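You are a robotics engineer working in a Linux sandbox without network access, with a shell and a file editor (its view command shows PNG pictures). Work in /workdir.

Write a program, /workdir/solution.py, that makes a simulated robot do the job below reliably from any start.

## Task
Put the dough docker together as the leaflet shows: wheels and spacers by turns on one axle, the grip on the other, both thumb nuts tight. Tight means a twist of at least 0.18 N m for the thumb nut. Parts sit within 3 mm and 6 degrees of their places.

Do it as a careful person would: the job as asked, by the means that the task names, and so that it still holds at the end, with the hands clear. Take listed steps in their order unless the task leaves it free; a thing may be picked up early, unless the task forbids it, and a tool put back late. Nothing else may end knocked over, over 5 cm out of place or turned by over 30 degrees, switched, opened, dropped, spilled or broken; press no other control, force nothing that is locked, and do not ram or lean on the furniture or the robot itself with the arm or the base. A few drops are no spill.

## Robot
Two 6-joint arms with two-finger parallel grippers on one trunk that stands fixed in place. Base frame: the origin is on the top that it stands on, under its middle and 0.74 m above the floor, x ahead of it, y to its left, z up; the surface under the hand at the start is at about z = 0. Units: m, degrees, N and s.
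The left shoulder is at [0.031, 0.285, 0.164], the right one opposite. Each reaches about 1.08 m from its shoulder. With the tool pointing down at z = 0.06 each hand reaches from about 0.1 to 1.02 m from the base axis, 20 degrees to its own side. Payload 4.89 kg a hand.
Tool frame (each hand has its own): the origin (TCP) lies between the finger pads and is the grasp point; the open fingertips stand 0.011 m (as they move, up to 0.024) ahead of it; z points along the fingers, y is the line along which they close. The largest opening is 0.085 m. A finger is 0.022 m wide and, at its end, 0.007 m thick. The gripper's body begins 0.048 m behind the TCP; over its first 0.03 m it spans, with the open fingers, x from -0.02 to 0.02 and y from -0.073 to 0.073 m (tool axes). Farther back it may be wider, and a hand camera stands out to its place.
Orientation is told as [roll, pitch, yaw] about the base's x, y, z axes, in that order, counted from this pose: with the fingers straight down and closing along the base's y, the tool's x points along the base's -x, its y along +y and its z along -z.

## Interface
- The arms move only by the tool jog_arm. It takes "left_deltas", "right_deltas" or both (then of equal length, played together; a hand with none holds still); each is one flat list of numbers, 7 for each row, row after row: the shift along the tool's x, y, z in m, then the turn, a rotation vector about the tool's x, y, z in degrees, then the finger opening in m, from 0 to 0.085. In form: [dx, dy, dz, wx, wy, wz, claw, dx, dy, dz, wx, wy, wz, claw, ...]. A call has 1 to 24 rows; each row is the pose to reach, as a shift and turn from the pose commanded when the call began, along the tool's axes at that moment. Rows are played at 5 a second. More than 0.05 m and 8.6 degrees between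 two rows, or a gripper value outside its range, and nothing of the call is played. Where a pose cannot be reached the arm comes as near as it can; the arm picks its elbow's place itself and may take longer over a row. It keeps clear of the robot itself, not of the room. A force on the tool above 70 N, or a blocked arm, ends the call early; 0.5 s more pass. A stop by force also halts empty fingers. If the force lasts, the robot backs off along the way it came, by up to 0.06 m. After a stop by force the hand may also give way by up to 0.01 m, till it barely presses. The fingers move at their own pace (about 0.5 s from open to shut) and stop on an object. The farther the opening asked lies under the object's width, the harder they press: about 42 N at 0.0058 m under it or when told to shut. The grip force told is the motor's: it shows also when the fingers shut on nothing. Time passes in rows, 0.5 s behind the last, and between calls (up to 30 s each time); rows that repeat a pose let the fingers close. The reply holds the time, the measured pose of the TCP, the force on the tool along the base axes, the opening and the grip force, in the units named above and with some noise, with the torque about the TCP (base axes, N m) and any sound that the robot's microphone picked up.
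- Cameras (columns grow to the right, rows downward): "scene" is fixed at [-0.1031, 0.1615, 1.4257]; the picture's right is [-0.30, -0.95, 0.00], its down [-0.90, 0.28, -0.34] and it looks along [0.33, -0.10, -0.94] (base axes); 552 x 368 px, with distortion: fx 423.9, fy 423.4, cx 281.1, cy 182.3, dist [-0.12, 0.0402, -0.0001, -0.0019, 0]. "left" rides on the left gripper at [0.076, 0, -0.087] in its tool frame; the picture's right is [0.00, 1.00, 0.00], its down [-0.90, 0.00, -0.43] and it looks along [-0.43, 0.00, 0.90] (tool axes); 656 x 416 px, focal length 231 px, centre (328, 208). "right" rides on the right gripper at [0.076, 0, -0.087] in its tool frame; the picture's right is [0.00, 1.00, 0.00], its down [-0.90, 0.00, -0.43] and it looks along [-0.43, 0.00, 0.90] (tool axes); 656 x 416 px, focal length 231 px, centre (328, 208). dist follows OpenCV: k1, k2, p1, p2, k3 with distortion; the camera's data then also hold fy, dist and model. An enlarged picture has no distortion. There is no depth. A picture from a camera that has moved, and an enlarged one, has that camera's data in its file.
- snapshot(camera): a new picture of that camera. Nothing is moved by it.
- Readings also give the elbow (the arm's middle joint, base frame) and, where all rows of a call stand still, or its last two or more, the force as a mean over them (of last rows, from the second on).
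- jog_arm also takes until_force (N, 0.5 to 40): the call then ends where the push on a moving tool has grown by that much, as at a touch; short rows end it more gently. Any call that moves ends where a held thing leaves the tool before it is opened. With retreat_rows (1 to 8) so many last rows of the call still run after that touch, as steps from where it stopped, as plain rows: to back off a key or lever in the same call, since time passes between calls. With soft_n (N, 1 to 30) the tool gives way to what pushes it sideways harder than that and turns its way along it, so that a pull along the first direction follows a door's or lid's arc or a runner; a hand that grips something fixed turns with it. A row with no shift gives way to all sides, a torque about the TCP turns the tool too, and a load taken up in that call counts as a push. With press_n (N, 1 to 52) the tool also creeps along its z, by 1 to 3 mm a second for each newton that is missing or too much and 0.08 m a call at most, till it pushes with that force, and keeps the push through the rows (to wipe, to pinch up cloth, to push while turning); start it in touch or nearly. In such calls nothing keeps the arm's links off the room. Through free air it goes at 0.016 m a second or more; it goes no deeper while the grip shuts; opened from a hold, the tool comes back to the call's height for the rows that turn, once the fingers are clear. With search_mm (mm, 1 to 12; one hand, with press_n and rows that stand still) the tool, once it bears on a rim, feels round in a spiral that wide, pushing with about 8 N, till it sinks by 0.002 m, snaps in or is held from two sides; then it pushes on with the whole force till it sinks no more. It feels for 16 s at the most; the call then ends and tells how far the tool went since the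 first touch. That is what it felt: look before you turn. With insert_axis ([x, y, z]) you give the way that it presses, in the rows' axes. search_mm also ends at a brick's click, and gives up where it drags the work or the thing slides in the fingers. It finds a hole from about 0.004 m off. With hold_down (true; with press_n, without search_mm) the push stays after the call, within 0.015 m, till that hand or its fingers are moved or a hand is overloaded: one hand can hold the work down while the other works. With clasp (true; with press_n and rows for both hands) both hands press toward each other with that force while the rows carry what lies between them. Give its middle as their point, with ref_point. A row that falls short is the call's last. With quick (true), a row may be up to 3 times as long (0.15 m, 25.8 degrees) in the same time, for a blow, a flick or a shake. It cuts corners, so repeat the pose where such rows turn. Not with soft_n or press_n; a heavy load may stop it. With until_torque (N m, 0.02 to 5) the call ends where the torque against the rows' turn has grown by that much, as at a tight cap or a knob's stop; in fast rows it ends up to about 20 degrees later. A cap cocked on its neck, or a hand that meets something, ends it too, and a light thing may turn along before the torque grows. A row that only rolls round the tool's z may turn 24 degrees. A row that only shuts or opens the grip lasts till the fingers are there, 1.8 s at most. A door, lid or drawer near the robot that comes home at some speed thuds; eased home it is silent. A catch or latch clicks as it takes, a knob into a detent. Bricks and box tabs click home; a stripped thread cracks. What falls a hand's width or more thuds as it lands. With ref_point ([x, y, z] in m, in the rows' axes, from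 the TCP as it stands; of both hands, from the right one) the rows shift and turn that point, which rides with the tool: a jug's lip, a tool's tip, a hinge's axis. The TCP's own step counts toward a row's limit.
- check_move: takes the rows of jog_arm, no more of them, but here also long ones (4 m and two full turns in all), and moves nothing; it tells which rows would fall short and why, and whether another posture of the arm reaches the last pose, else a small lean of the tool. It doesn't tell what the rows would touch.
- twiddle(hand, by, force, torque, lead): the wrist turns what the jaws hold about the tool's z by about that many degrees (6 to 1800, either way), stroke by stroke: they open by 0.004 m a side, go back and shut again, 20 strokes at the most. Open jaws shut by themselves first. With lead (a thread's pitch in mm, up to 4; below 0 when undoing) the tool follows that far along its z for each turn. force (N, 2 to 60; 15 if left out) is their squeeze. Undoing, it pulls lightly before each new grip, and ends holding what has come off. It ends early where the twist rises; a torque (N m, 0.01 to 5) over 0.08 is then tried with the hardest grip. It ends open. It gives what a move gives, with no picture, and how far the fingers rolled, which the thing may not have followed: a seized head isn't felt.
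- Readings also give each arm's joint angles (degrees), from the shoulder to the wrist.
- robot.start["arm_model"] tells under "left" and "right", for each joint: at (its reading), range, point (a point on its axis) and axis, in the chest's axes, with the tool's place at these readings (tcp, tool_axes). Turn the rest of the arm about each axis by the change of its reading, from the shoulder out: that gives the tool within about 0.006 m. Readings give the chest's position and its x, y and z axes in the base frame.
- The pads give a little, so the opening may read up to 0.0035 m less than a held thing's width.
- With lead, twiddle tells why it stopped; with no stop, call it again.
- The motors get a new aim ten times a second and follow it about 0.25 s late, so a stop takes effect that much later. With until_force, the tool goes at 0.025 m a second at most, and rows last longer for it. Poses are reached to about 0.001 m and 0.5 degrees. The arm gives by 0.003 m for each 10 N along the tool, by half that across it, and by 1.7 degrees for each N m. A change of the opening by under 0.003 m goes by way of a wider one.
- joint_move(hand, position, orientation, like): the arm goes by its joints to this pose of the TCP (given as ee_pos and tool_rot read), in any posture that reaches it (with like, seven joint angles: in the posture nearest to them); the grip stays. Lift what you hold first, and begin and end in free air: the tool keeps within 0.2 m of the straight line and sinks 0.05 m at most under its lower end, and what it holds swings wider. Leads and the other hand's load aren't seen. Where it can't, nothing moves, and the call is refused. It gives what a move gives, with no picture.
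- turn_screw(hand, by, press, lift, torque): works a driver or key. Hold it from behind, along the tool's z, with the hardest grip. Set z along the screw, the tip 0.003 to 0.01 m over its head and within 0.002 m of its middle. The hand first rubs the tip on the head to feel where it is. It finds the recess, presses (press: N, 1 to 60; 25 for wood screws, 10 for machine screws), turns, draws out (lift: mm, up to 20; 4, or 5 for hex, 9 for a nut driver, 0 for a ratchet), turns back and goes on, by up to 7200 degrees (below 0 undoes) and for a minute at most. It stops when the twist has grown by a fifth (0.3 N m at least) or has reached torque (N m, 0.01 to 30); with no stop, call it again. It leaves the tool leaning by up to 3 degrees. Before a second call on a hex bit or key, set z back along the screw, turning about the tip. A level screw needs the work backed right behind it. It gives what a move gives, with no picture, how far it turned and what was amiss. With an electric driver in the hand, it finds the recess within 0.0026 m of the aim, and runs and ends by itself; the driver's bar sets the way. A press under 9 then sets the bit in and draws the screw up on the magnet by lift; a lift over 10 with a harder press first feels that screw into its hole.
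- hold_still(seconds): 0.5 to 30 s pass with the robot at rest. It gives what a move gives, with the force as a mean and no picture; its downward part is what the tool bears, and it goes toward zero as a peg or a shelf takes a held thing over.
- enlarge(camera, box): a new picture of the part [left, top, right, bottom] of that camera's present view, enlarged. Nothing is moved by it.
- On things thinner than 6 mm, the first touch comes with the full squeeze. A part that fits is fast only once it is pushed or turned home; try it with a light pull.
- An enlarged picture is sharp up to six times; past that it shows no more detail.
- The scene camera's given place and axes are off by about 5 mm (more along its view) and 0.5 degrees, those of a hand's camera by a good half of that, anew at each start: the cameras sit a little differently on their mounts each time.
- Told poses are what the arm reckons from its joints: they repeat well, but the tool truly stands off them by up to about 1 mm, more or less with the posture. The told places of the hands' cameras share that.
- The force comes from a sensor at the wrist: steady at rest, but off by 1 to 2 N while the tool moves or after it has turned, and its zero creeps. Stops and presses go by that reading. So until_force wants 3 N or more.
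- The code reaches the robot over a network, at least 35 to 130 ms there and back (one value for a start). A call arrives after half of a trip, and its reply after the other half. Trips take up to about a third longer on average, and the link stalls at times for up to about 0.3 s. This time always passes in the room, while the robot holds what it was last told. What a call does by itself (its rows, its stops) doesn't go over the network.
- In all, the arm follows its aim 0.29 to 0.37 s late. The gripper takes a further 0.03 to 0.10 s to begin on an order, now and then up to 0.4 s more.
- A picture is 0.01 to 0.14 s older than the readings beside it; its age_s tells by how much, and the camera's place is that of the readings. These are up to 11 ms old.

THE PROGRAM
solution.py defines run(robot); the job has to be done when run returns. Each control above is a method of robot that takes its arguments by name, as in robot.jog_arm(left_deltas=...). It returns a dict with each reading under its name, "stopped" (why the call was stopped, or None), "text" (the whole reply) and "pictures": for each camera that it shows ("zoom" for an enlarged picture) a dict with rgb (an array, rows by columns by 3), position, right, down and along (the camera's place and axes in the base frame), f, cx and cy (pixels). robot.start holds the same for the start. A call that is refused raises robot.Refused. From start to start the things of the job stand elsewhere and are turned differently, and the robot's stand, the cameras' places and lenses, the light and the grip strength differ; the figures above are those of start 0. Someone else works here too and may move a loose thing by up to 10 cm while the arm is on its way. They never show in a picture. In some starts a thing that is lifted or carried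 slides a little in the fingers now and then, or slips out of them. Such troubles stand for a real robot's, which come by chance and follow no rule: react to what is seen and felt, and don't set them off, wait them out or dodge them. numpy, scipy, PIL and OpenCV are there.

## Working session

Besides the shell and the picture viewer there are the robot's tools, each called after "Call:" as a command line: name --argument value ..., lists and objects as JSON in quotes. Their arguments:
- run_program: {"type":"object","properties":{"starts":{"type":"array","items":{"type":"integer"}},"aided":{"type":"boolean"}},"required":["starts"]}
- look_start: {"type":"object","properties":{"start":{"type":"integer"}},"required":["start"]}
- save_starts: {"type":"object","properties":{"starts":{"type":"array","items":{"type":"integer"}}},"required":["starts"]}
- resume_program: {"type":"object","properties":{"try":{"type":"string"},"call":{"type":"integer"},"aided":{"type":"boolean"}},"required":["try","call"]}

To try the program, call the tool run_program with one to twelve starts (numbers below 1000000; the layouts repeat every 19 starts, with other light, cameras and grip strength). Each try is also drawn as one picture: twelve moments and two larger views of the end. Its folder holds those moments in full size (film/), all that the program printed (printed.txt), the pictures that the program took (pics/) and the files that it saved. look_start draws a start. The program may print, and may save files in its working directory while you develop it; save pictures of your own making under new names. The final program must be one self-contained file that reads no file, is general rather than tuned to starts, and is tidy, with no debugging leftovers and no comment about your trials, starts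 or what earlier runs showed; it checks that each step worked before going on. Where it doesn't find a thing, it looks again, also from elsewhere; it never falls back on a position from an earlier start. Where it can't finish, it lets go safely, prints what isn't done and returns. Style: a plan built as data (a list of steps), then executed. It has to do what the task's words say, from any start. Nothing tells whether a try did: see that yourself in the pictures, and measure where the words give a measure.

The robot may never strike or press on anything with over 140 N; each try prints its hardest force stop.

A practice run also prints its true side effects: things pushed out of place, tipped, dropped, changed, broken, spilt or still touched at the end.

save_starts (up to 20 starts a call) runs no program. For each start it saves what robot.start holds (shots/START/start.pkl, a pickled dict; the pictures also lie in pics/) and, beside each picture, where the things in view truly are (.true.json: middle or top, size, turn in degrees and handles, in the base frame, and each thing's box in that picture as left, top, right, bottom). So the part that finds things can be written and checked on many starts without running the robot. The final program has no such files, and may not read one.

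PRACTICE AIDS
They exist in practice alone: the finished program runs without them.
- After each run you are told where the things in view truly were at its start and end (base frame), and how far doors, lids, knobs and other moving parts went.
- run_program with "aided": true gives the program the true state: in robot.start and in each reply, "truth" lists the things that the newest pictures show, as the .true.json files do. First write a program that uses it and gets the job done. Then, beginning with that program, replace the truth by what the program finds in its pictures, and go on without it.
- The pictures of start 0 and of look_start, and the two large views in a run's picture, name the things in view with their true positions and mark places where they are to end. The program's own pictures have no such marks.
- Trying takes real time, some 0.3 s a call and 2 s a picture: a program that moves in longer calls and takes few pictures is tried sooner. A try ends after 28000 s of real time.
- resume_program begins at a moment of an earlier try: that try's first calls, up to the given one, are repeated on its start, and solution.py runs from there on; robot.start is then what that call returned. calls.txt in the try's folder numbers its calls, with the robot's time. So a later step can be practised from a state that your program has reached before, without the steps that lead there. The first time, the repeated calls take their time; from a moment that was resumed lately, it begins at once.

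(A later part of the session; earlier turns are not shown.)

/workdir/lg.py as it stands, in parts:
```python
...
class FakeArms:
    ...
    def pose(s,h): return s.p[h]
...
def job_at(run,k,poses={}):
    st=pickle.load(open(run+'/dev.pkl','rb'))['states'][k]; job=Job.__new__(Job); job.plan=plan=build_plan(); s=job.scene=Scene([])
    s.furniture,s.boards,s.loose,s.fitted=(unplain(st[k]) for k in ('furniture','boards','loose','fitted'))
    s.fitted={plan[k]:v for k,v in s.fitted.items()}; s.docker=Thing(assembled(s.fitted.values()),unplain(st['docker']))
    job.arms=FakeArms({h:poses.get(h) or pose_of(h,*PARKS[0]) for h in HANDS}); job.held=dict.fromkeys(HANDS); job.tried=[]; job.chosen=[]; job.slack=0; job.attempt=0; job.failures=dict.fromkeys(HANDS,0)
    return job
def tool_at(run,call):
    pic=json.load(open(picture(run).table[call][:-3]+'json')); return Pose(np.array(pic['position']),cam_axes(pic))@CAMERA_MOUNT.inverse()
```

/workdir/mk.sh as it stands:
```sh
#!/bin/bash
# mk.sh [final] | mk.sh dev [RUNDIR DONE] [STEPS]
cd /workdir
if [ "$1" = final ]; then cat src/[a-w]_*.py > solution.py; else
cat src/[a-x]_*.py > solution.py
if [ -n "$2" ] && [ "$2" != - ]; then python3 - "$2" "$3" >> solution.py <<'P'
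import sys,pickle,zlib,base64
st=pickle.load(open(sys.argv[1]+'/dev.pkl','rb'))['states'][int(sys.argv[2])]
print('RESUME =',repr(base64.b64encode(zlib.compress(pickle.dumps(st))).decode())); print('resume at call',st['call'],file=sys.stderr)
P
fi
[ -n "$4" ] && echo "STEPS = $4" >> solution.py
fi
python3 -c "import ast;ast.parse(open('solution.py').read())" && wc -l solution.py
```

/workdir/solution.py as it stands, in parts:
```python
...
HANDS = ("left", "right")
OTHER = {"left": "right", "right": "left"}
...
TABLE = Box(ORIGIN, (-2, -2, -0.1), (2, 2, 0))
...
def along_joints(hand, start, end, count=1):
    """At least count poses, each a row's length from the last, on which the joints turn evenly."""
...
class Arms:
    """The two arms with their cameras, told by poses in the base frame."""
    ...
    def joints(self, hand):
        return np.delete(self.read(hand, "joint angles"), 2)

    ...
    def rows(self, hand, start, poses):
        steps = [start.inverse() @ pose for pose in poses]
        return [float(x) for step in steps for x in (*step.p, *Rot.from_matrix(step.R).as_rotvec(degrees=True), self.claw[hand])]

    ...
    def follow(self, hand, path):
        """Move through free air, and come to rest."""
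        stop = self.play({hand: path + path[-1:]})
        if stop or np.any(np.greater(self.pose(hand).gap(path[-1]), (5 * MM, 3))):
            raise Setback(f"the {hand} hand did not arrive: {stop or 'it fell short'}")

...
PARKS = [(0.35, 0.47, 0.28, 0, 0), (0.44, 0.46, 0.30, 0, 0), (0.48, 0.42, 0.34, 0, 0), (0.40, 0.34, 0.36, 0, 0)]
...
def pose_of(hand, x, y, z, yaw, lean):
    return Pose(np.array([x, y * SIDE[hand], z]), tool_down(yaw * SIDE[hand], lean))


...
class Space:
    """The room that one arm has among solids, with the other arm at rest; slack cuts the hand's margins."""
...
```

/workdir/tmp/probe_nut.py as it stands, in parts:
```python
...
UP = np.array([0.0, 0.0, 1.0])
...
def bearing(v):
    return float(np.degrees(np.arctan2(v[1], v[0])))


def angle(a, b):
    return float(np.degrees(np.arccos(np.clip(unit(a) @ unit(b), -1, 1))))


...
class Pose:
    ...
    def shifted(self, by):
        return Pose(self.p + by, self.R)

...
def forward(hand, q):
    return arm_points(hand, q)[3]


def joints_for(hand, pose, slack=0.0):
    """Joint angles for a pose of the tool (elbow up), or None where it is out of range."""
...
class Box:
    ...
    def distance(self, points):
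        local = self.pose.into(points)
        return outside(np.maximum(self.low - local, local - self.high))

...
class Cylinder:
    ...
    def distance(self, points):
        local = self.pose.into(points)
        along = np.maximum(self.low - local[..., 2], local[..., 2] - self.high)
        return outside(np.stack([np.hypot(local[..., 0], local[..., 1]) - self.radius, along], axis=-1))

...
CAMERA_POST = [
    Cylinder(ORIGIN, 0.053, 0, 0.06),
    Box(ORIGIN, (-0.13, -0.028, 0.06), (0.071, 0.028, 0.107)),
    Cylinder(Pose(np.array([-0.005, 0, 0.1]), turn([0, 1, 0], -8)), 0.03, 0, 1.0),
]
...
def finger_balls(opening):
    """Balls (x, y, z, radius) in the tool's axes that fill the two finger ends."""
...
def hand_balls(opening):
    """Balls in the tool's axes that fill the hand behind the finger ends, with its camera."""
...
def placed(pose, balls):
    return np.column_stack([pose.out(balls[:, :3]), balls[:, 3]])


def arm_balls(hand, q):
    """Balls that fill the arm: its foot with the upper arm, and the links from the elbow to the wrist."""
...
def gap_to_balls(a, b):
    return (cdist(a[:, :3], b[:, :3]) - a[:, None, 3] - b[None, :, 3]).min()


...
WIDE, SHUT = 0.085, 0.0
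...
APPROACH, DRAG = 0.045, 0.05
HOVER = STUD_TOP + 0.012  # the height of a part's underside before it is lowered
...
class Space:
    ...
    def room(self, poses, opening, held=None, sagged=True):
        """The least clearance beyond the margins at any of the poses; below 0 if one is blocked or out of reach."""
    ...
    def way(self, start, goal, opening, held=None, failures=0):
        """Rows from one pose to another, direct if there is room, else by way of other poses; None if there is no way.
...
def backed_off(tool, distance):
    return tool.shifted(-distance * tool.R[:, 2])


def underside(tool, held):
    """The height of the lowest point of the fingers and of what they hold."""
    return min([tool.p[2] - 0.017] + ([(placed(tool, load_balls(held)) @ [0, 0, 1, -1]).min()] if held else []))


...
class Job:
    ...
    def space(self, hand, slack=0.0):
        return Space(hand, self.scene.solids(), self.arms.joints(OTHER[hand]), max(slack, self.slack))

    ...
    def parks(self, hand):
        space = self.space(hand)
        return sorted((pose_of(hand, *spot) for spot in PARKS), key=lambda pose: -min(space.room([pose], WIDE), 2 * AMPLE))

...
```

View /workdir/runs/038_start169/film.png

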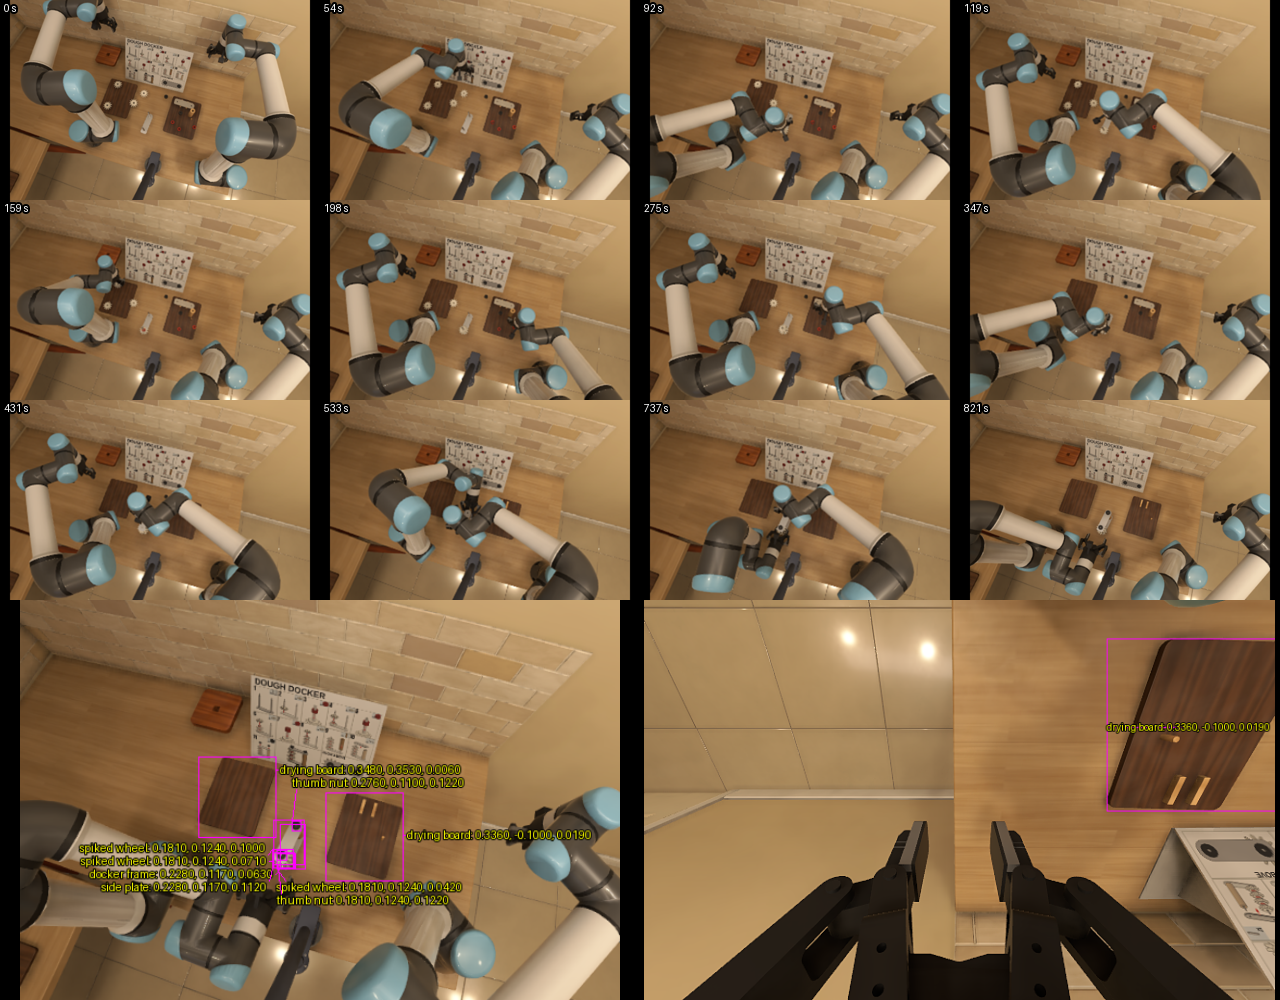

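```bash
cd /workdir && cat t38.py; grep -n "snapshot\|enlarge" runs/038_start169/calls.txt | tail -8; ls runs/038_start169/pics | tail -12
```

```text
from lg import *
run='runs/031_start150'
job=job_at(run,11); job.attempt=0
t=tool_at(run,504)
hold=backed_off(t,-APPROACH); print(hold.p, joints_for('left',hold))
p=backed_off(hold,2*APPROACH); p=p.shifted(max(HOVER-underside(p,None),0)*UP); print(p.p, joints_for('left',p), joints_for('left',p,10))
job.arms.p['left']=p
sp=job.space('left')
for q in (hold,backed_off(hold,APPROACH),backed_off(hold,2*APPROACH),p): print(q.p, joints_for('left',q,10), sp.room([q],WIDE), sp.room([q],0.07))
for r in retreats(p): print('retreat',r.p, joints_for('left',r,10), sp.room([r],WIDE))
for k in PARKS:
    g=pose_of('left',*k); leg=along_joints('left',p,g); print(sp.way(p,g,WIDE) is not None, np.array([sp.room([a],WIDE)*1000 for a in leg]).round())
for w in WAYPOINTS:
    g=pose_of('left',*w); leg=along_joints('left',p,g); print(w, leg and np.array([sp.room([a],WIDE)*1000 for a in leg]).round())
g=pose_of('left',*PARKS[0]); leg=along_joints('left',p,g)
a=leg[2]; q=joints_for('left',a); near,far=arm_balls('left',q); hand=placed(a,hand_balls(WIDE))
print(q, a.p, arm_points('left',q)[:3])
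print('self',gap_to_balls(np.vstack([far[-5:],hand]),near),'other',gap_to_balls(np.vstack([near,far,hand]),sp.other))
for nm,b in (('near',near[3:]),('far',far),('hand',hand)):
    for s in sp.solids:
        d=(s.distance(b[:,:3])-b[:,3])
        if d.min()<0.02: print(nm,d.argmin(),type(s).__name__,s.pose.p,d.min())
t0=time.time(); [sp.room([a],WIDE) for _ in range(200)]; print((time.time()-t0)/200)
426:426 638.0 s enlarge
434:434 649.3 s enlarge
437:437 651.6 s enlarge
438:438 652.2 s enlarge
444:444 660.7 s enlarge
453:453 678.9 s snapshot
462:462 692.7 s enlarge
522:522 802.2 s enlarge
480_zoom.json
480_zoom.png
481_zoom.json
481_zoom.png
487_zoom.json
487_zoom.png
497_left.json
497_left.png
506_zoom.json
506_zoom.png
569_zoom.json
569_zoom.png
```

```bash
cd /workdir && cat > t41.py <<'E'
from lg import *
job=job_at('runs/031_start150',11); job.attempt=0
print('docker',job.scene.docker.pose.p,bearing(job.scene.docker.pose.R[:,0]))
run='runs/038_start169'
t=tool_at(run,453)
hold=backed_off(t,-APPROACH); print(hold.p, joints_for('left',hold), angle(hold.R[:,2],-UP))
job.arms.p['left']=t
sp=job.space('left')
def detail(a):
    q=joints_for('left',a,10); near,far=arm_balls('left',q); hand=placed(a,hand_balls(WIDE))
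    out=[f"p {(a.p*1000).round()} q {q.round()} self {gap_to_balls(np.vstack([far[-5:],hand]),near)*1000:.0f}"]
    for nm,b in (('near',near[3:]),('far',far),('hand',hand)):
        for k,s in enumerate(CAMERA_POST):
            d=(s.distance(b[:,:3])-b[:,3])
            if d.min()<0.05: out.append(f"{nm}{d.argmin()}-post{k} {d.min()*1000:.0f}")
    return ' | '.join(out)
p2=backed_off(t,APPROACH); p3=p2.shifted(max(HOVER-underside(p2,None),0)*UP)
for a in (hold,t,p2,p3): print(detail(a), sp.room([a],WIDE))
for name,start in (('after let_go',t),('after withdraw',p3)):
  for fails in (0,2,3):
    for k in job.parks('left')[:1]:
        t0=time.time(); path=sp.way(start,k,WIDE,None,fails)
        print(name,fails,k.p,None if path is None else len(path),f'{time.time()-t0:.1f}s')
        if path:
            for a in path[:8]: print('   ',detail(a), f"{sp.room([a],WIDE)*1000:.0f}")
E
python3 t41.py
```

```text
docker [0.24 0.11 0.  ] -6.585675149155309
[0.17 0.12 0.05] [  82.44   28.4   154.29  195.28  148.92 -104.98] 59.75097122296777
p [173. 124.  46.] q [  82.   28.  154.  195.  149. -105.] self 52 | far18-post2 47 | hand5-post1 41 | hand17-post2 49 0.008782548909533068
p [134. 124.  69.] q [ 90.  15. 152. 167. 150. -90.] self 66 | hand5-post0 48 | hand5-post1 26 | hand16-post2 49 0.020662991899512463
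p [ 95. 124.  92.] q [ 97.   6. 148. 141. 149. -76.] self 93 | hand1-post0 47 | hand3-post1 22 | hand5-post2 35 0.017196774535567314
p [ 95. 124. 154.] q [ 97.  -6. 144. 125. 149. -76.] self 116 | hand5-post2 39 0.03
after let_go 0 [0.35 0.47 0.28] 31 0.5s
    p [134. 113.  95.] q [ 90.   9. 150. 159. 150. -90.] self 81 | far18-post2 46 | hand3-post1 20 | hand16-post2 38 15
    p [134. 105. 124.] q [ 90.   3. 147. 150. 150. -90.] self 94 | far18-post2 38 | hand3-post1 34 | hand16-post2 30 23
    p [134. 102. 156.] q [ 90.  -3. 145. 142. 150. -90.] self 107 | far18-post2 33 | hand16-post2 28 18
    p [134. 104. 190.] q [ 90.  -9. 143. 133. 150. -90.] self 121 | far18-post2 33 | hand17-post2 30 18
    p [134. 111. 225.] q [ 90. -15. 140. 125. 150. -90.] self 134 | far18-post2 38 | hand17-post2 36 23
    p [134. 124. 260.] q [ 90. -21. 138. 117. 150. -90.] self 147 | far18-post2 49 | hand17-post2 49 30
    p [134. 124. 260.] q [ 90. -21. 138. 117. 150. -90.] self 147 | far18-post2 49 | hand17-post2 49 30
    p [156. 131. 257.] q [ 85. -21. 137. 116. 147. -88.] self 150 | far18-post2 34 | hand18-post2 36 19
after let_go 2 [0.35 0.47 0.28] 31 0.6s
    p [151. 119.  95.] q [ 87.  10. 152. 167. 149. -97.] self 68 | far18-post2 45 | hand5-post1 31 | hand17-post2 43 18
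    p [169. 117. 123.] q [  83.    5.  152.  167.  148. -103.] self 69 | far18-post2 39 | hand17-post2 42 14
    p [187. 119. 151.] q [  80.   -0.  151.  168.  148. -110.] self 71 | far18-post2 40 | hand18-post2 42 25
    p [204. 124. 180.] q [  76.   -6.  151.  168.  147. -116.] self 73 | far18-post2 49 | hand18-post2 48 30
    p [204. 124. 180.] q [  76.   -6.  151.  168.  147. -116.] self 73 | far18-post2 49 | hand18-post2 48 30
    p [223. 128. 178.] q [  72.   -7.  150.  165.  145. -113.] self 80 | far18-post2 49 | hand18-post2 45 30
    p [242. 135. 177.] q [  67.   -8.  149.  162.  143. -110.] self 86 30
    p [260. 143. 177.] q [  63.   -9.  148.  159.  140. -107.] self 92 30
after let_go 3 [0.35 0.47 0.28] 28 0.6s
    p [134. 117. 103.] q [ 90.   7. 150. 156. 150. -90.] self 80 | far18-post2 50 | hand3-post1 27 | hand16-post2 42 22
    p [134. 117. 141.] q [ 90.  -2. 148. 146. 150. -90.] self 91 | far18-post2 47 | hand16-post2 42 30
    p [134. 124. 180.] q [ 90. -11. 146. 135. 150. -90.] self 102 | hand17-post2 49 30
    p [134. 124. 180.] q [ 90. -11. 146. 135. 150. -90.] self 102 | hand17-post2 49 30
    p [156. 129. 179.] q [ 85. -12. 145. 133. 147. -88.] self 108 | far18-post2 33 | hand18-post2 35 18
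    p [177. 136. 178.] q [ 80. -12. 144. 131. 145. -86.] self 113 | far18-post2 23 | hand18-post2 21 8
    p [197. 145. 178.] q [ 74. -13. 143. 129. 142. -83.] self 119 | far18-post2 26 | hand18-post2 21 11
    p [216. 155. 179.] q [ 69. -14. 142. 128. 140. -81.] self 124 | far18-post2 42 | hand18-post2 34 27
after withdraw 0 [0.35 0.47 0.28] None 0.9s
after withdraw 2 [0.35 0.47 0.28] 27 0.6s
    p [ 75. 151. 166.] q [102. -12. 143. 112. 147. -68.] self 122 30
    p [ 60. 184. 180.] q [106. -17. 142.  99. 146. -60.] self 99 30
    p [ 60. 184. 180.] q [106. -17. 142.  99. 146. -60.] self 99 30
    p [ 79. 186. 180.] q [100. -18. 141.  99. 144. -59.] self 100 30
    p [ 97. 189. 180.] q [ 94. -19. 141.  98. 141. -58.] self 101 30
    p [115. 193. 181.] q [ 88. -19. 140.  98. 139. -57.] self 103 30
    p [132. 197. 182.] q [ 82. -20. 139.  98. 137. -56.] self 105 | far18-post2 36 | hand18-post2 32 21
    p [148. 203. 183.] q [ 76. -21. 138.  97. 134. -55.] self 107 | far18-post2 33 | hand18-post2 26 18
after withdraw 3 [0.35 0.47 0.28] 27 0.6s
    p [ 75. 151. 166.] q [102. -12. 143. 112. 147. -68.] self 122 30
    p [ 60. 184. 180.] q [106. -17. 142.  99. 146. -60.] self 99 30
    p [ 60. 184. 180.] q [106. -17. 142.  99. 146. -60.] self 99 30
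    p [ 79. 186. 180.] q [100. -18. 141.  99. 144. -59.] self 100 30
    p [ 97. 189. 180.] q [ 94. -19. 141.  98. 141. -58.] self 101 30
    p [115. 193. 181.] q [ 88. -19. 140.  98. 139. -57.] self 103 30
    p [132. 197. 182.] q [ 82. -20. 139.  98. 137. -56.] self 105 | far18-post2 36 | hand18-post2 32 21
    p [148. 203. 183.] q [ 76. -21. 138.  97. 134. -55.] self 107 | far18-post2 33 | hand18-post2 26 18
```

```bash
cd /workdir && cp solution.py tmp/solution_038.py && cat src/[a-w]_*.py > solution.py && cat >> solution.py <<'E'

import time
def run(robot):
    np.set_printoptions(suppress=True, linewidth=200, precision=3)
    print(robot.start["text"])
    arms = Arms(robot)
    print(arms.readings["text"])
    a = arms.pose("left"); q = arms.joints("left")
    print(a.p, q)
    near, far = arm_balls("left", q); hand = placed(a, hand_balls(WIDE))
    for nm, b in (('near', near[3:]), ('far', far), ('hand', hand)):
        for k, s in enumerate(CAMERA_POST):
            d = s.distance(b[:, :3]) - b[:, 3]
            print(nm, k, d.argmin(), d.min(), b[d.argmin()])
    for d in ((0, -0.01, 0), (0, -0.02, 0), (0, -0.04, 0), (0, 0.02, 0), (0.02, 0, 0), (-0.02, 0, 0), (0, 0, 0.02), (0, 0, -0.02), (0, 0, 0.05), (0, 0, 0.1)):
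        r = robot.check_move(left_deltas=arms.rows("left", a, [a.shifted(np.array(d))]))
        print(d, r["text"][:400].replace("\n", " | "))
    for n in (3, 21):
        t = time.time()
        r = robot.check_move(left_deltas=arms.rows("left", a, [a.shifted(np.array([0, 0.005 * k, 0.005 * k])) for k in range(1, n + 1)]))
        print(n, time.time() - t, r["text"][:200])
E
```

```text
(no output)
```

Call:
resume_program --try "038_start169" --call 533

```text
start 169: the program ran to its end; ended at 823 s after 13 calls; force stops 0; side effects: none; picture: runs/039_start169/film.png
truly, at the start (base frame, m): docker frame middle [0.233, 0.113, 0.063], turned -5.0 degrees; spiked wheel middle [0.272, 0.4, 0.02], turned -89.0 degrees; spacer middle [0.283, -0.044, 0.019], turned -40.0 degrees; spiked wheel middle [0.338, 0.239, 0.015], turned 15.0 degrees; spacer middle [0.251, -0.095, 0.019], turned -92.0 degrees; spiked wheel middle [0.436, 0.389, 0.02], turned -131.0 degrees; spacer middle [0.289, -0.186, 0.019], turned -106.0 degrees; spiked wheel middle [0.425, 0.195, 0.008], turned -176.0 degrees; wooden grip middle [0.363, -0.143, 0.064], turned -91.0 degrees; side plate middle [0.422, -0.088, 0.027], turned -92.0 degrees; thumb nut middle [0.443, 0.043, 0.008], turned -37.0 degrees; thumb nut middle [0.355, -0.079, 0.02], turned 113.0 degrees; rack foot middle [0.645, 0.55, 0.013], turned -90.0 degrees; dough docker leaflet middle [0.6, 0.151, 0.133], turned -89.0 degrees; drying board middle [0.336, -0.1, 0.019], turned -92.0 degrees; drying board middle [0.348, 0.353, 0.006], turned -89.0 degrees
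truly, at the end (base frame, m): docker frame middle [0.228, 0.117, 0.063], turned -9.0 degrees; spiked wheel middle [0.181, 0.124, 0.071], turned -66.0 degrees; spiked wheel middle [0.181, 0.124, 0.1], turned -7.0 degrees; spiked wheel middle [0.181, 0.124, 0.042], turned -98.0 degrees; side plate middle [0.228, 0.117, 0.112], turned -9.0 degrees; thumb nut middle [0.181, 0.124, 0.122], turned -20.0 degrees; thumb nut middle [0.276, 0.11, 0.122], turned 80.0 degrees; drying board middle [0.336, -0.1, 0.019], turned -92.0 degrees; drying board middle [0.348, 0.353, 0.006], turned -89.0 degrees
can: row 2 (row 2: the arm would meet the robot's body; short by 0.004 m and 0.0 degrees)
right_ee_pos: [0.3497, -0.4697, 0.2804]
right_tool_rot: [-0.1, 0.3, -0.1]
right_ft_force: [6.4, 1.7, -5.4]
right_ft_torque: [-0.31, 0.82, -0.05]
right_opening: 0.0363
right_grasp_force: 0.0
right_joint angles: [-36.6, -32.6, 0.0, 122.5, 89.7, 90.2, -36.5]
right_elbow: [-0.1199, -0.278, 0.5219]
left joints allow a turn about the tool's z of: [10.0, -110.0]
chest position: [0.0002, 0.0002, 0.1639]
chest axes: [[1.0, 0.0, 0.0], [0.0, 1.0, 0.0], [0.0, 0.0, 1.0]]
stops so far: 1
stopped in row 3 (left hand): the arm was blocked (arm near the robot's body); the commanded pose is now the measured one
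clock: 822.0
left_ee_pos: [0.1153, 0.1205, 0.1601]
left_tool_rot: [0.5, 59.5, -179.6]
left_ft_force: [0.2, 0.5, -0.2]
left_mean force: [0.37, 0.61, -0.17]
left_ft_torque: [-0.01, -0.01, -0.05]
left_opening: 0.0851
left_grasp_force: 0.0
left_joint angles: [93.6, -7.1, 0.0, 145.4, 132.4, 149.4, -82.9]
left_elbow: [0.056, 0.4731, 0.586]
right_ee_pos: [0.3496, -0.4697, 0.2804]
right_tool_rot: [-0.1, 0.3, -0.1]
right_ft_force: [6.5, 1.9, -5.5]
right_mean force: [6.33, 1.88, -5.49]
right_ft_torque: [-0.33, 0.82, -0.06]
right_opening: 0.0363
right_grasp_force: 0.0
right_joint angles: [-36.6, -32.6, 0.0, 122.5, 89.7, 90.2, -36.5]
right_elbow: [-0.1199, -0.278, 0.5219]
chest position: [0.0001, 0.0002, 0.1639]
chest axes: [[1.0, 0.0, 0.0], [0.0, 1.0, 0.0], [0.0, 0.0, 1.0]]
stops so far: 1
[0.115 0.12  0.16 ] [ 93.6  -7.1 145.4 132.4 149.4 -82.9]
near 0 0 0.3157921827564832 [-0.01   0.424  0.164  0.07 ]
near 1 0 0.3304725492384568 [-0.01   0.424  0.164  0.07 ]
near 2 0 0.32441506838649065 [-0.01   0.424  0.164  0.07 ]
far 0 18 0.1961499423329779 [-0.093  0.121  0.283  0.048]
far 1 18 0.1510112082363383 [-0.093  0.121  0.283  0.048]
far 2 18 0.05812835718946695 [-0.093  0.121  0.283  0.048]
hand 0 1 0.1137695150000637 [0.085 0.064 0.178 0.016]
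hand 1 1 0.06512966461027266 [0.085 0.064 0.178 0.016]
hand 2 16 0.04595846028183226 [-0.027  0.121  0.244  0.045]
(0, -0.01, 0) every row is in reach
(0, -0.02, 0) every row is in reach
(0, -0.04, 0) every row is in reach
(0, 0.02, 0) every row is in reach
(0.02, 0, 0) every row is in reach
(-0.02, 0, 0) every row is in reach
(0, 0, 0.02) every row is in reach
(0, 0, -0.02) every row is in reach
(0, 0, 0.05) every row is in reach
(0, 0, 0.1) every row is in reach
3 0.12086915969848633 every row is in reach
21 0.1457364559173584 every row is in reach
```

```bash
cd /workdir && head -30 runs/039_start169/printed.txt; grep -l "CHECK" runs/*/log.txt | wc -l; grep -h "CHECK" runs/*/log.txt | cut -c1-330 | tail -30; grep -h "STOP " runs/*/log.txt | grep -v roll | cut -c1-200 | tail
```

```text
clock: 820.9
left_ee_pos: [0.1154, 0.1204, 0.1602]
left_tool_rot: [0.6, 59.7, -179.6]
left_ft_force: [0.5, 0.5, 0.0]
left_ft_torque: [0.0, 0.02, -0.06]
left_opening: 0.0851
left_grasp_force: 0.2
left_joint angles: [93.7, -7.0, 0.0, 145.4, 132.5, 149.5, -82.8]
left_elbow: [0.0558, 0.472, 0.5859]
left hand out of reach, approached as far as the arm can: row 2 (row 2: the arm would meet the robot's body; short by 0.004 m and 0.0 degrees)
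right_ee_pos: [0.3497, -0.4697, 0.2804]
right_tool_rot: [-0.1, 0.3, -0.1]
right_ft_force: [6.4, 1.7, -5.4]
right_ft_torque: [-0.31, 0.82, -0.05]
right_opening: 0.0363
right_grasp_force: 0.0
right_joint angles: [-36.6, -32.6, 0.0, 122.5, 89.7, 90.2, -36.5]
right_elbow: [-0.1199, -0.278, 0.5219]
left joints allow a turn about the tool's z of: [10.0, -110.0]
chest position: [0.0002, 0.0002, 0.1639]
chest axes: [[1.0, 0.0, 0.0], [0.0, 1.0, 0.0], [0.0, 0.0, 1.0]]
stops so far: 1
stopped in row 3 (left hand): the arm was blocked (arm near the robot's body); the commanded pose is now the measured one
clock: 822.0
left_ee_pos: [0.1153, 0.1205, 0.1601]
left_tool_rot: [0.5, 59.5, -179.6]
left_ft_force: [0.2, 0.5, -0.2]
left_mean force: [0.37, 0.61, -0.17]
left_ft_torque: [-0.01, -0.01, -0.05]
left_opening: 0.0851
6
[450 621s] CHECK right hand would fall short: row 6, 7, 8 (row 6: joint 6 at its end (1 is at the shoulder); short by 0.001 m and 75.0 degrees; another posture of the arm reaches the last pose)
[451 621s] CHECK right hand would fall short: row 6, 7, 8 (row 6: joint 6 at its end (1 is at the shoulder); short by 0.001 m and 75.0 degrees; another posture of the arm reaches the last pose)
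[452 621s] CHECK right hand would fall short: row 6, 7, 8 (row 6: joint 6 at its end (1 is at the shoulder); short by 0.001 m and 75.0 degrees; another posture of the arm reaches the last pose)
[453 621s] CHECK right hand would fall short: row 6, 7, 8 (row 6: joint 6 at its end (1 is at the shoulder); short by 0.001 m and 75.0 degrees; another posture of the arm reaches the last pose)
[454 621s] CHECK right hand would fall short: row 6, 7, 8 (row 6: joint 6 at its end (1 is at the shoulder); short by 0.001 m and 75.0 degrees; another posture of the arm reaches the last pose)
[266 374s] CHECK left hand would fall short: row 3, 4, 6 (row 3: the arm would meet the robot's body; short by 0.004 m and 5.0 degrees; no clear posture reaches the last pose from here; it does with the tool turned by [-13.0, 7.0, -3.0] degrees about the base axes)
[91 142s] CHECK left hand would fall short: row 3 (row 3: the arm would meet the robot's body; short by 0.01 m and 0.0 degrees; another posture of the arm reaches the last pose)
[92 142s] CHECK left hand would fall short: row 3 (row 3: the arm would meet the robot's body; short by 0.01 m and 0.0 degrees; another posture of the arm reaches the last pose)
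[93 142s] CHECK left hand would fall short: row 3 (row 3: the arm would meet the robot's body; short by 0.01 m and 0.0 degrees; another posture of the arm reaches the last pose)
[94 142s] CHECK left hand would fall short: row 4 (row 4: the arm would meet the robot's body; short by 0.01 m and 0.0 degrees; another posture of the arm reaches the last pose)
[95 142s] CHECK left hand would fall short: row 6 (row 6: the arm would meet the robot's body; short by 0.01 m and 0.0 degrees; another posture of the arm reaches the last pose)
[96 142s] CHECK left hand would fall short: row 6 (row 6: the arm would meet the robot's body; short by 0.01 m and 0.0 degrees; another posture of the arm reaches the last pose)
[97 142s] CHECK left hand would fall short: row 4 (row 4: the arm would meet the robot's body; short by 0.007 m and 0.0 degrees; another posture of the arm reaches the last pose)
[100 152s] CHECK left hand would fall short: row 2 (row 2: the arm would meet the robot's body; short by 0.01 m and 0.0 degrees; another posture of the arm reaches the last pose)
[101 152s] CHECK left hand would fall short: row 4 (row 4: the arm would meet the robot's body; short by 0.007 m and 0.0 degrees; another posture of the arm reaches the last pose)
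[104 158s] CHECK left hand would fall short: row 5 (row 5: the arm would meet the robot's body; short by 0.006 m and 0.0 degrees; another posture of the arm reaches the last pose)
[105 158s] CHECK left hand would fall short: row 5 (row 5: the arm would meet the robot's body; short by 0.006 m and 0.0 degrees; another posture of the arm reaches the last pose)
[637 1052s] CHECK left hand would fall short: row 3, 4 (row 3: the arm would meet the robot's body; short by 0.005 m and 0.0 degrees; another posture of the arm reaches the last pose)
[157 227s] CHECK left hand would fall short: row 3 (row 3: the arm would meet the robot's body; short by 0.006 m and 0.0 degrees; another posture of the arm reaches the last pose)
[158 227s] CHECK left hand would fall short: row 3 (row 3: the arm would meet the robot's body; short by 0.006 m and 0.0 degrees; another posture of the arm reaches the last pose)
[159 227s] CHECK left hand would fall short: row 3 (row 3: the arm would meet the robot's body; short by 0.006 m and 0.0 degrees; another posture of the arm reaches the last pose)
[160 227s] CHECK left hand would fall short: row 4 (row 4: the arm would meet the robot's body; short by 0.006 m and 0.0 degrees; another posture of the arm reaches the last pose)
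[161 227s] CHECK left hand would fall short: row 4 (row 4: the arm would meet the robot's body; short by 0.006 m and 0.0 degrees; another posture of the arm reaches the last pose)
[162 227s] CHECK left hand would fall short: row 5 (row 5: the arm would meet the robot's body; short by 0.006 m and 0.0 degrees; another posture of the arm reaches the last pose)
[163 227s] CHECK left hand would fall short: row 5 (row 5: the arm would meet the robot's body; short by 0.006 m and 0.0 degrees; another posture of the arm reaches the last pose)
[164 227s] CHECK left hand would fall short: row 5 (row 5: the arm would meet the robot's body; short by 0.006 m and 0.0 degrees; another posture of the arm reaches the last pose)
[165 227s] CHECK left hand would fall short: row 6 (row 6: the arm would meet the robot's body; short by 0.006 m and 0.0 degrees; another posture of the arm reaches the last pose)
[166 227s] CHECK left hand would fall short: row 6 (row 6: the arm would meet the robot's body; short by 0.006 m and 0.0 degrees; another posture of the arm reaches the last pose)
[167 227s] CHECK left hand would fall short: row 7 (row 7: the arm would meet the robot's body; short by 0.006 m and 0.0 degrees; another posture of the arm reaches the last pose)
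[252 396s] CHECK left hand would fall short: row 4, 5 (row 4: the arm would meet the robot's body; short by 0.02 m and 0.0 degrees; another posture of the arm reaches the last pose)
[338 463s] STOP stopped in row 8 (right hand): the held thing left the tool; the commanded pose is now the measured one
[451 625s] STOP stopped in row 7 (left hand): the held thing left the tool; the commanded pose is now the measured one
[131 202s] STOP stopped in row 7 (right hand): the held thing left the tool; the commanded pose is now the measured one
[228 345s] STOP stopped in row 9 (left hand): the held thing left the tool; the commanded pose is now the measured one
[222 338s] STOP stopped in row 12 (left hand): the held thing left the tool; the commanded pose is now the measured one
[306 427s] STOP stopped in row 8 (right hand): the held thing left the tool; the commanded pose is now the measured one
[100 168s] STOP stopped in row 10 (left hand): the held thing left the tool; the commanded pose is now the measured one
[315 466s] STOP stopped in row 6 (right hand): the held thing left the tool; the commanded pose is now the measured one
[78 140s] STOP stopped in row 8 (left hand): the held thing left the tool; the commanded pose is now the measured one
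[433 669s] STOP stopped in row 6 (right hand): the held thing left the tool; the commanded pose is now the measured one
```

```bash
cd /workdir && ./mk.sh final && cat > t42.py <<'E'
from lg import *
def gaps(q):
    q=np.array(q,float); a=forward('left',q); near,far=arm_balls('left',q); hand=placed(a,np.vstack([hand_balls(WIDE),finger_balls(WIDE)]))
    D=cdist(hand[:,:3],far[:,:3])-hand[:,None,3]-far[None,:,3]
    d=D[:,:13]; i,j=np.unravel_index(d.argmin(),d.shape)
    D2=cdist(hand[:,:3],near[:,:3])-hand[:,None,3]-near[None,:,3]; k,l=np.unravel_index(D2.argmin(),D2.shape)
    return f"{q} fore {d.min()*1000:.0f} hand{i} far{j} | near {D2.min()*1000:.0f} hand{k} near{l}"
for q in ([93.6,-7.1,145.4,132.4,149.4,-82.9],[93.6,-7.1,145.4,132.4,149.4,-72.9],[93.6,-7.1,145.4,132.4,149.4,-92.9],[82,28,154,195,149,-105],[90,15,152,167,150,-90],[97,6,148,141,149,-76],[97,-6,144,125,149,-76],[90,-9,143,133,150,-90],[90,-21,138,117,150,-90]): print(gaps(q))
E
python3 t42.py; cat dv.py | head -40
```

```text
2144 solution.py
[ 93.6  -7.1 145.4 132.4 149.4 -82.9] fore 14 hand10 far12 | near 156 hand2 near2
[ 93.6  -7.1 145.4 132.4 149.4 -72.9] fore 0 hand10 far12 | near 156 hand2 near2
[ 93.6  -7.1 145.4 132.4 149.4 -92.9] fore 28 hand10 far12 | near 158 hand2 near2
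[  82.   28.  154.  195.  149. -105.] fore 25 hand4 far12 | near 143 hand18 near8
[ 90.  15. 152. 167. 150. -90.] fore 24 hand10 far12 | near 156 hand2 near1
[ 97.   6. 148. 141. 149. -76.] fore 4 hand10 far12 | near 149 hand2 near1
[ 97.  -6. 144. 125. 149. -76.] fore 4 hand10 far12 | near 151 hand2 near2
[ 90.  -9. 143. 133. 150. -90.] fore 24 hand10 far12 | near 177 hand2 near2
[ 90. -21. 138. 117. 150. -90.] fore 24 hand10 far12 | near 184 hand2 near2
import pickle,sys,time,glob,json
for f in sorted(glob.glob('/workdir/src/[a-x]_*.py')): exec(compile(open(f).read(),f,'exec'))
np.set_printoptions(suppress=True,linewidth=170,precision=2)
def cam_axes(pic): return Rot.from_matrix(np.array([pic['right'],pic['down'],pic['along']]).T).as_matrix()
def mkview(s,mount=CAMERA_MOUNT):
    return View(s['pic'],Pose(s['pose'][0],cam_axes(s['pic'])@CAMERA_MOUNT.R.T),mount,s['opening'])
def draw(view,things,solids=(),scale=1,crop=None,text=''):
    im=cv2.resize(view.rgb[:,:,::-1],None,fx=scale,fy=scale,interpolation=cv2.INTER_CUBIC)
    for t in things:
        _,px,n=view.outline(t,solids)
        for p in px: cv2.circle(im,tuple(np.round(((p+.5)*scale-.5)*16).astype(int).tolist()),14,(0,255,0),-1,cv2.LINE_AA,4)
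    if crop is not None:
        c=(view.project(things[0].pose.p if crop is True else crop)+.5)*scale; r=things[0].shape.size*1.35/view.grain(things[0].pose.p)*scale
        k=320/(2*r); im=cv2.warpAffine(im,np.array([[k,0,160-k*c[0]],[0,k,160-k*c[1]]]),(320,320),flags=cv2.INTER_CUBIC if k>1 else cv2.INTER_AREA)
    cv2.putText(im,text,(3,14),0,.45,(0,255,255)); return im
def sheet(ims,cols,out='tmp/m1.png'):
    ims=list(ims)
    while len(ims)%cols: ims.append(ims[0]*0)
    cv2.imwrite(out,np.vstack([np.hstack(ims[k:k+cols]) for k in range(0,len(ims),cols)]))
def load(run, tags=('survey','cal')):
    S=pickle.load(open(run+'/views.pkl','rb')); out={}
    for s in S:
        if s['pic']['rgb'].ndim<3: s['pic']['rgb']=cv2.imdecode(s['pic']['rgb'],1)
    for h in HANDS:
        mine=[s for s in S if s['hand']==h]
        cal=[s for s in mine if s['tag'] in tags]
        off=np.mean([s['pic']['position']-s['pose'][0]-cam_axes(s['pic'])@CAMERA_MOUNT.R.T@CAMERA_MOUNT.p for s in (cal or mine)],axis=0) if mine else 0
        for s in mine:
            R=cam_axes(s['pic'])@CAMERA_MOUNT.R.T
            s['view']=View(s['pic'],Pose(s['pic']['position']-off-R@CAMERA_MOUNT.p,R),CAMERA_MOUNT,s['opening'])
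        if cal:
            m,pts=calibrate([s['view'] for s in cal]); out[h]=(m,pts)
            for s in mine: s['view'].mount=m
    return S,out
NAMES={'spiked wheel':WHEEL,'spacer':SPACER,'thumb nut':NUT,'wooden grip':GRIP,'side plate':PLATE,'docker frame':FRAME,'drying board':BOARD}
def from_truth(T):
    out=[]
    for t in T:
        sh=NAMES.get(t['name'])
        if sh is None: continue
```

```bash
cd /workdir && cat src/[a-w]_*.py > solution.py && cat >> solution.py <<'E'

import time, pickle
def run(robot):
    arms = Arms(robot); rng = np.random.default_rng(1); out = []
    for hand in HANDS:
        arms.follow(hand, along_joints(hand, arms.pose(hand), pose_of(hand, *PARKS[0])))
    t0 = time.time()
    while len(out) < 1600 and time.time() - t0 < 480:
        hand = HANDS[len(out) % 2]
        space = Space(hand, CAMERA_POST + [TABLE], arms.joints(OTHER[hand]))
        goal = pose_of(hand, rng.uniform(0.03, 0.45), rng.uniform(-0.2, 0.5), rng.uniform(0.03, 0.28), rng.uniform(-180, 180), rng.uniform(-75, 75))
        q = joints_for(hand, goal)
        if q is None or space.room([goal], WIDE) < -0.004:
            continue
        room = space.room([goal], WIDE)
        if 40 < q[4] < 140 and room > 0.012 and rng.random() < 0.9:
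            continue
        path = along_joints(hand, arms.pose(hand), goal)
        if not path:
            continue
        rows = [path[k] for k in np.unique(np.linspace(0, len(path) - 1, 12).round().astype(int))]
        try:
            r = robot.check_move(**{f"{hand}_deltas": arms.rows(hand, arms.pose(hand), rows)})
        except robot.Refused as e:
            print(e); continue
        out.append((hand, [joints_for(hand, p, 10) for p in rows], r["text"], arms.joints(OTHER[hand])))
    pickle.dump(out, open("guard.pkl", "wb"))
    print(len(out), sum("short" in o[2] for o in out))
E
```

```text
(no output)
```

Call:
run_program --starts '[169]' --aided true

```text
start 169: the program ran to its end; ended at 216 s after 1603 calls; force stops 0; side effects: none; picture: runs/040_start169/film.png
truly, at the start (base frame, m): docker frame middle [0.233, 0.113, 0.063], turned -5.0 degrees; spiked wheel middle [0.272, 0.4, 0.02], turned -89.0 degrees; spacer middle [0.283, -0.044, 0.019], turned -40.0 degrees; spiked wheel middle [0.338, 0.239, 0.015], turned 15.0 degrees; spacer middle [0.251, -0.095, 0.019], turned -92.0 degrees; spiked wheel middle [0.436, 0.389, 0.02], turned -131.0 degrees; spacer middle [0.289, -0.186, 0.019], turned -106.0 degrees; spiked wheel middle [0.425, 0.195, 0.008], turned -176.0 degrees; wooden grip middle [0.363, -0.143, 0.064], turned -91.0 degrees; side plate middle [0.422, -0.088, 0.027], turned -92.0 degrees; thumb nut middle [0.443, 0.043, 0.008], turned -37.0 degrees; thumb nut middle [0.355, -0.079, 0.02], turned 113.0 degrees; rack foot middle [0.645, 0.55, 0.013], turned -90.0 degrees; dough docker leaflet middle [0.6, 0.151, 0.133], turned -89.0 degrees; drying board middle [0.336, -0.1, 0.019], turned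 -92.0 degrees; drying board middle [0.348, 0.353, 0.006], turned -89.0 degrees
truly, at the end (base frame, m): docker frame middle [0.233, 0.113, 0.063], turned -5.0 degrees; spiked wheel middle [0.272, 0.4, 0.02], turned -89.0 degrees; spacer middle [0.283, -0.044, 0.019], turned -40.0 degrees; spiked wheel middle [0.338, 0.239, 0.015], turned 15.0 degrees; spacer middle [0.251, -0.095, 0.019], turned -92.0 degrees; spiked wheel middle [0.436, 0.389, 0.02], turned -131.0 degrees; spacer middle [0.289, -0.186, 0.019], turned -106.0 degrees; spiked wheel middle [0.425, 0.195, 0.008], turned -176.0 degrees; wooden grip middle [0.363, -0.143, 0.064], turned -91.0 degrees; side plate middle [0.422, -0.088, 0.027], turned -92.0 degrees; thumb nut middle [0.443, 0.043, 0.008], turned -37.0 degrees; thumb nut middle [0.355, -0.079, 0.02], turned 113.0 degrees; drying board middle [0.348, 0.353, 0.006], turned -89.0 degrees; rack foot middle [0.645, 0.55, 0.013], turned -90.0 degrees; dough docker leaflet middle [0.6, 0.151, 0.133], turned -89.0 degrees
1600 258
```

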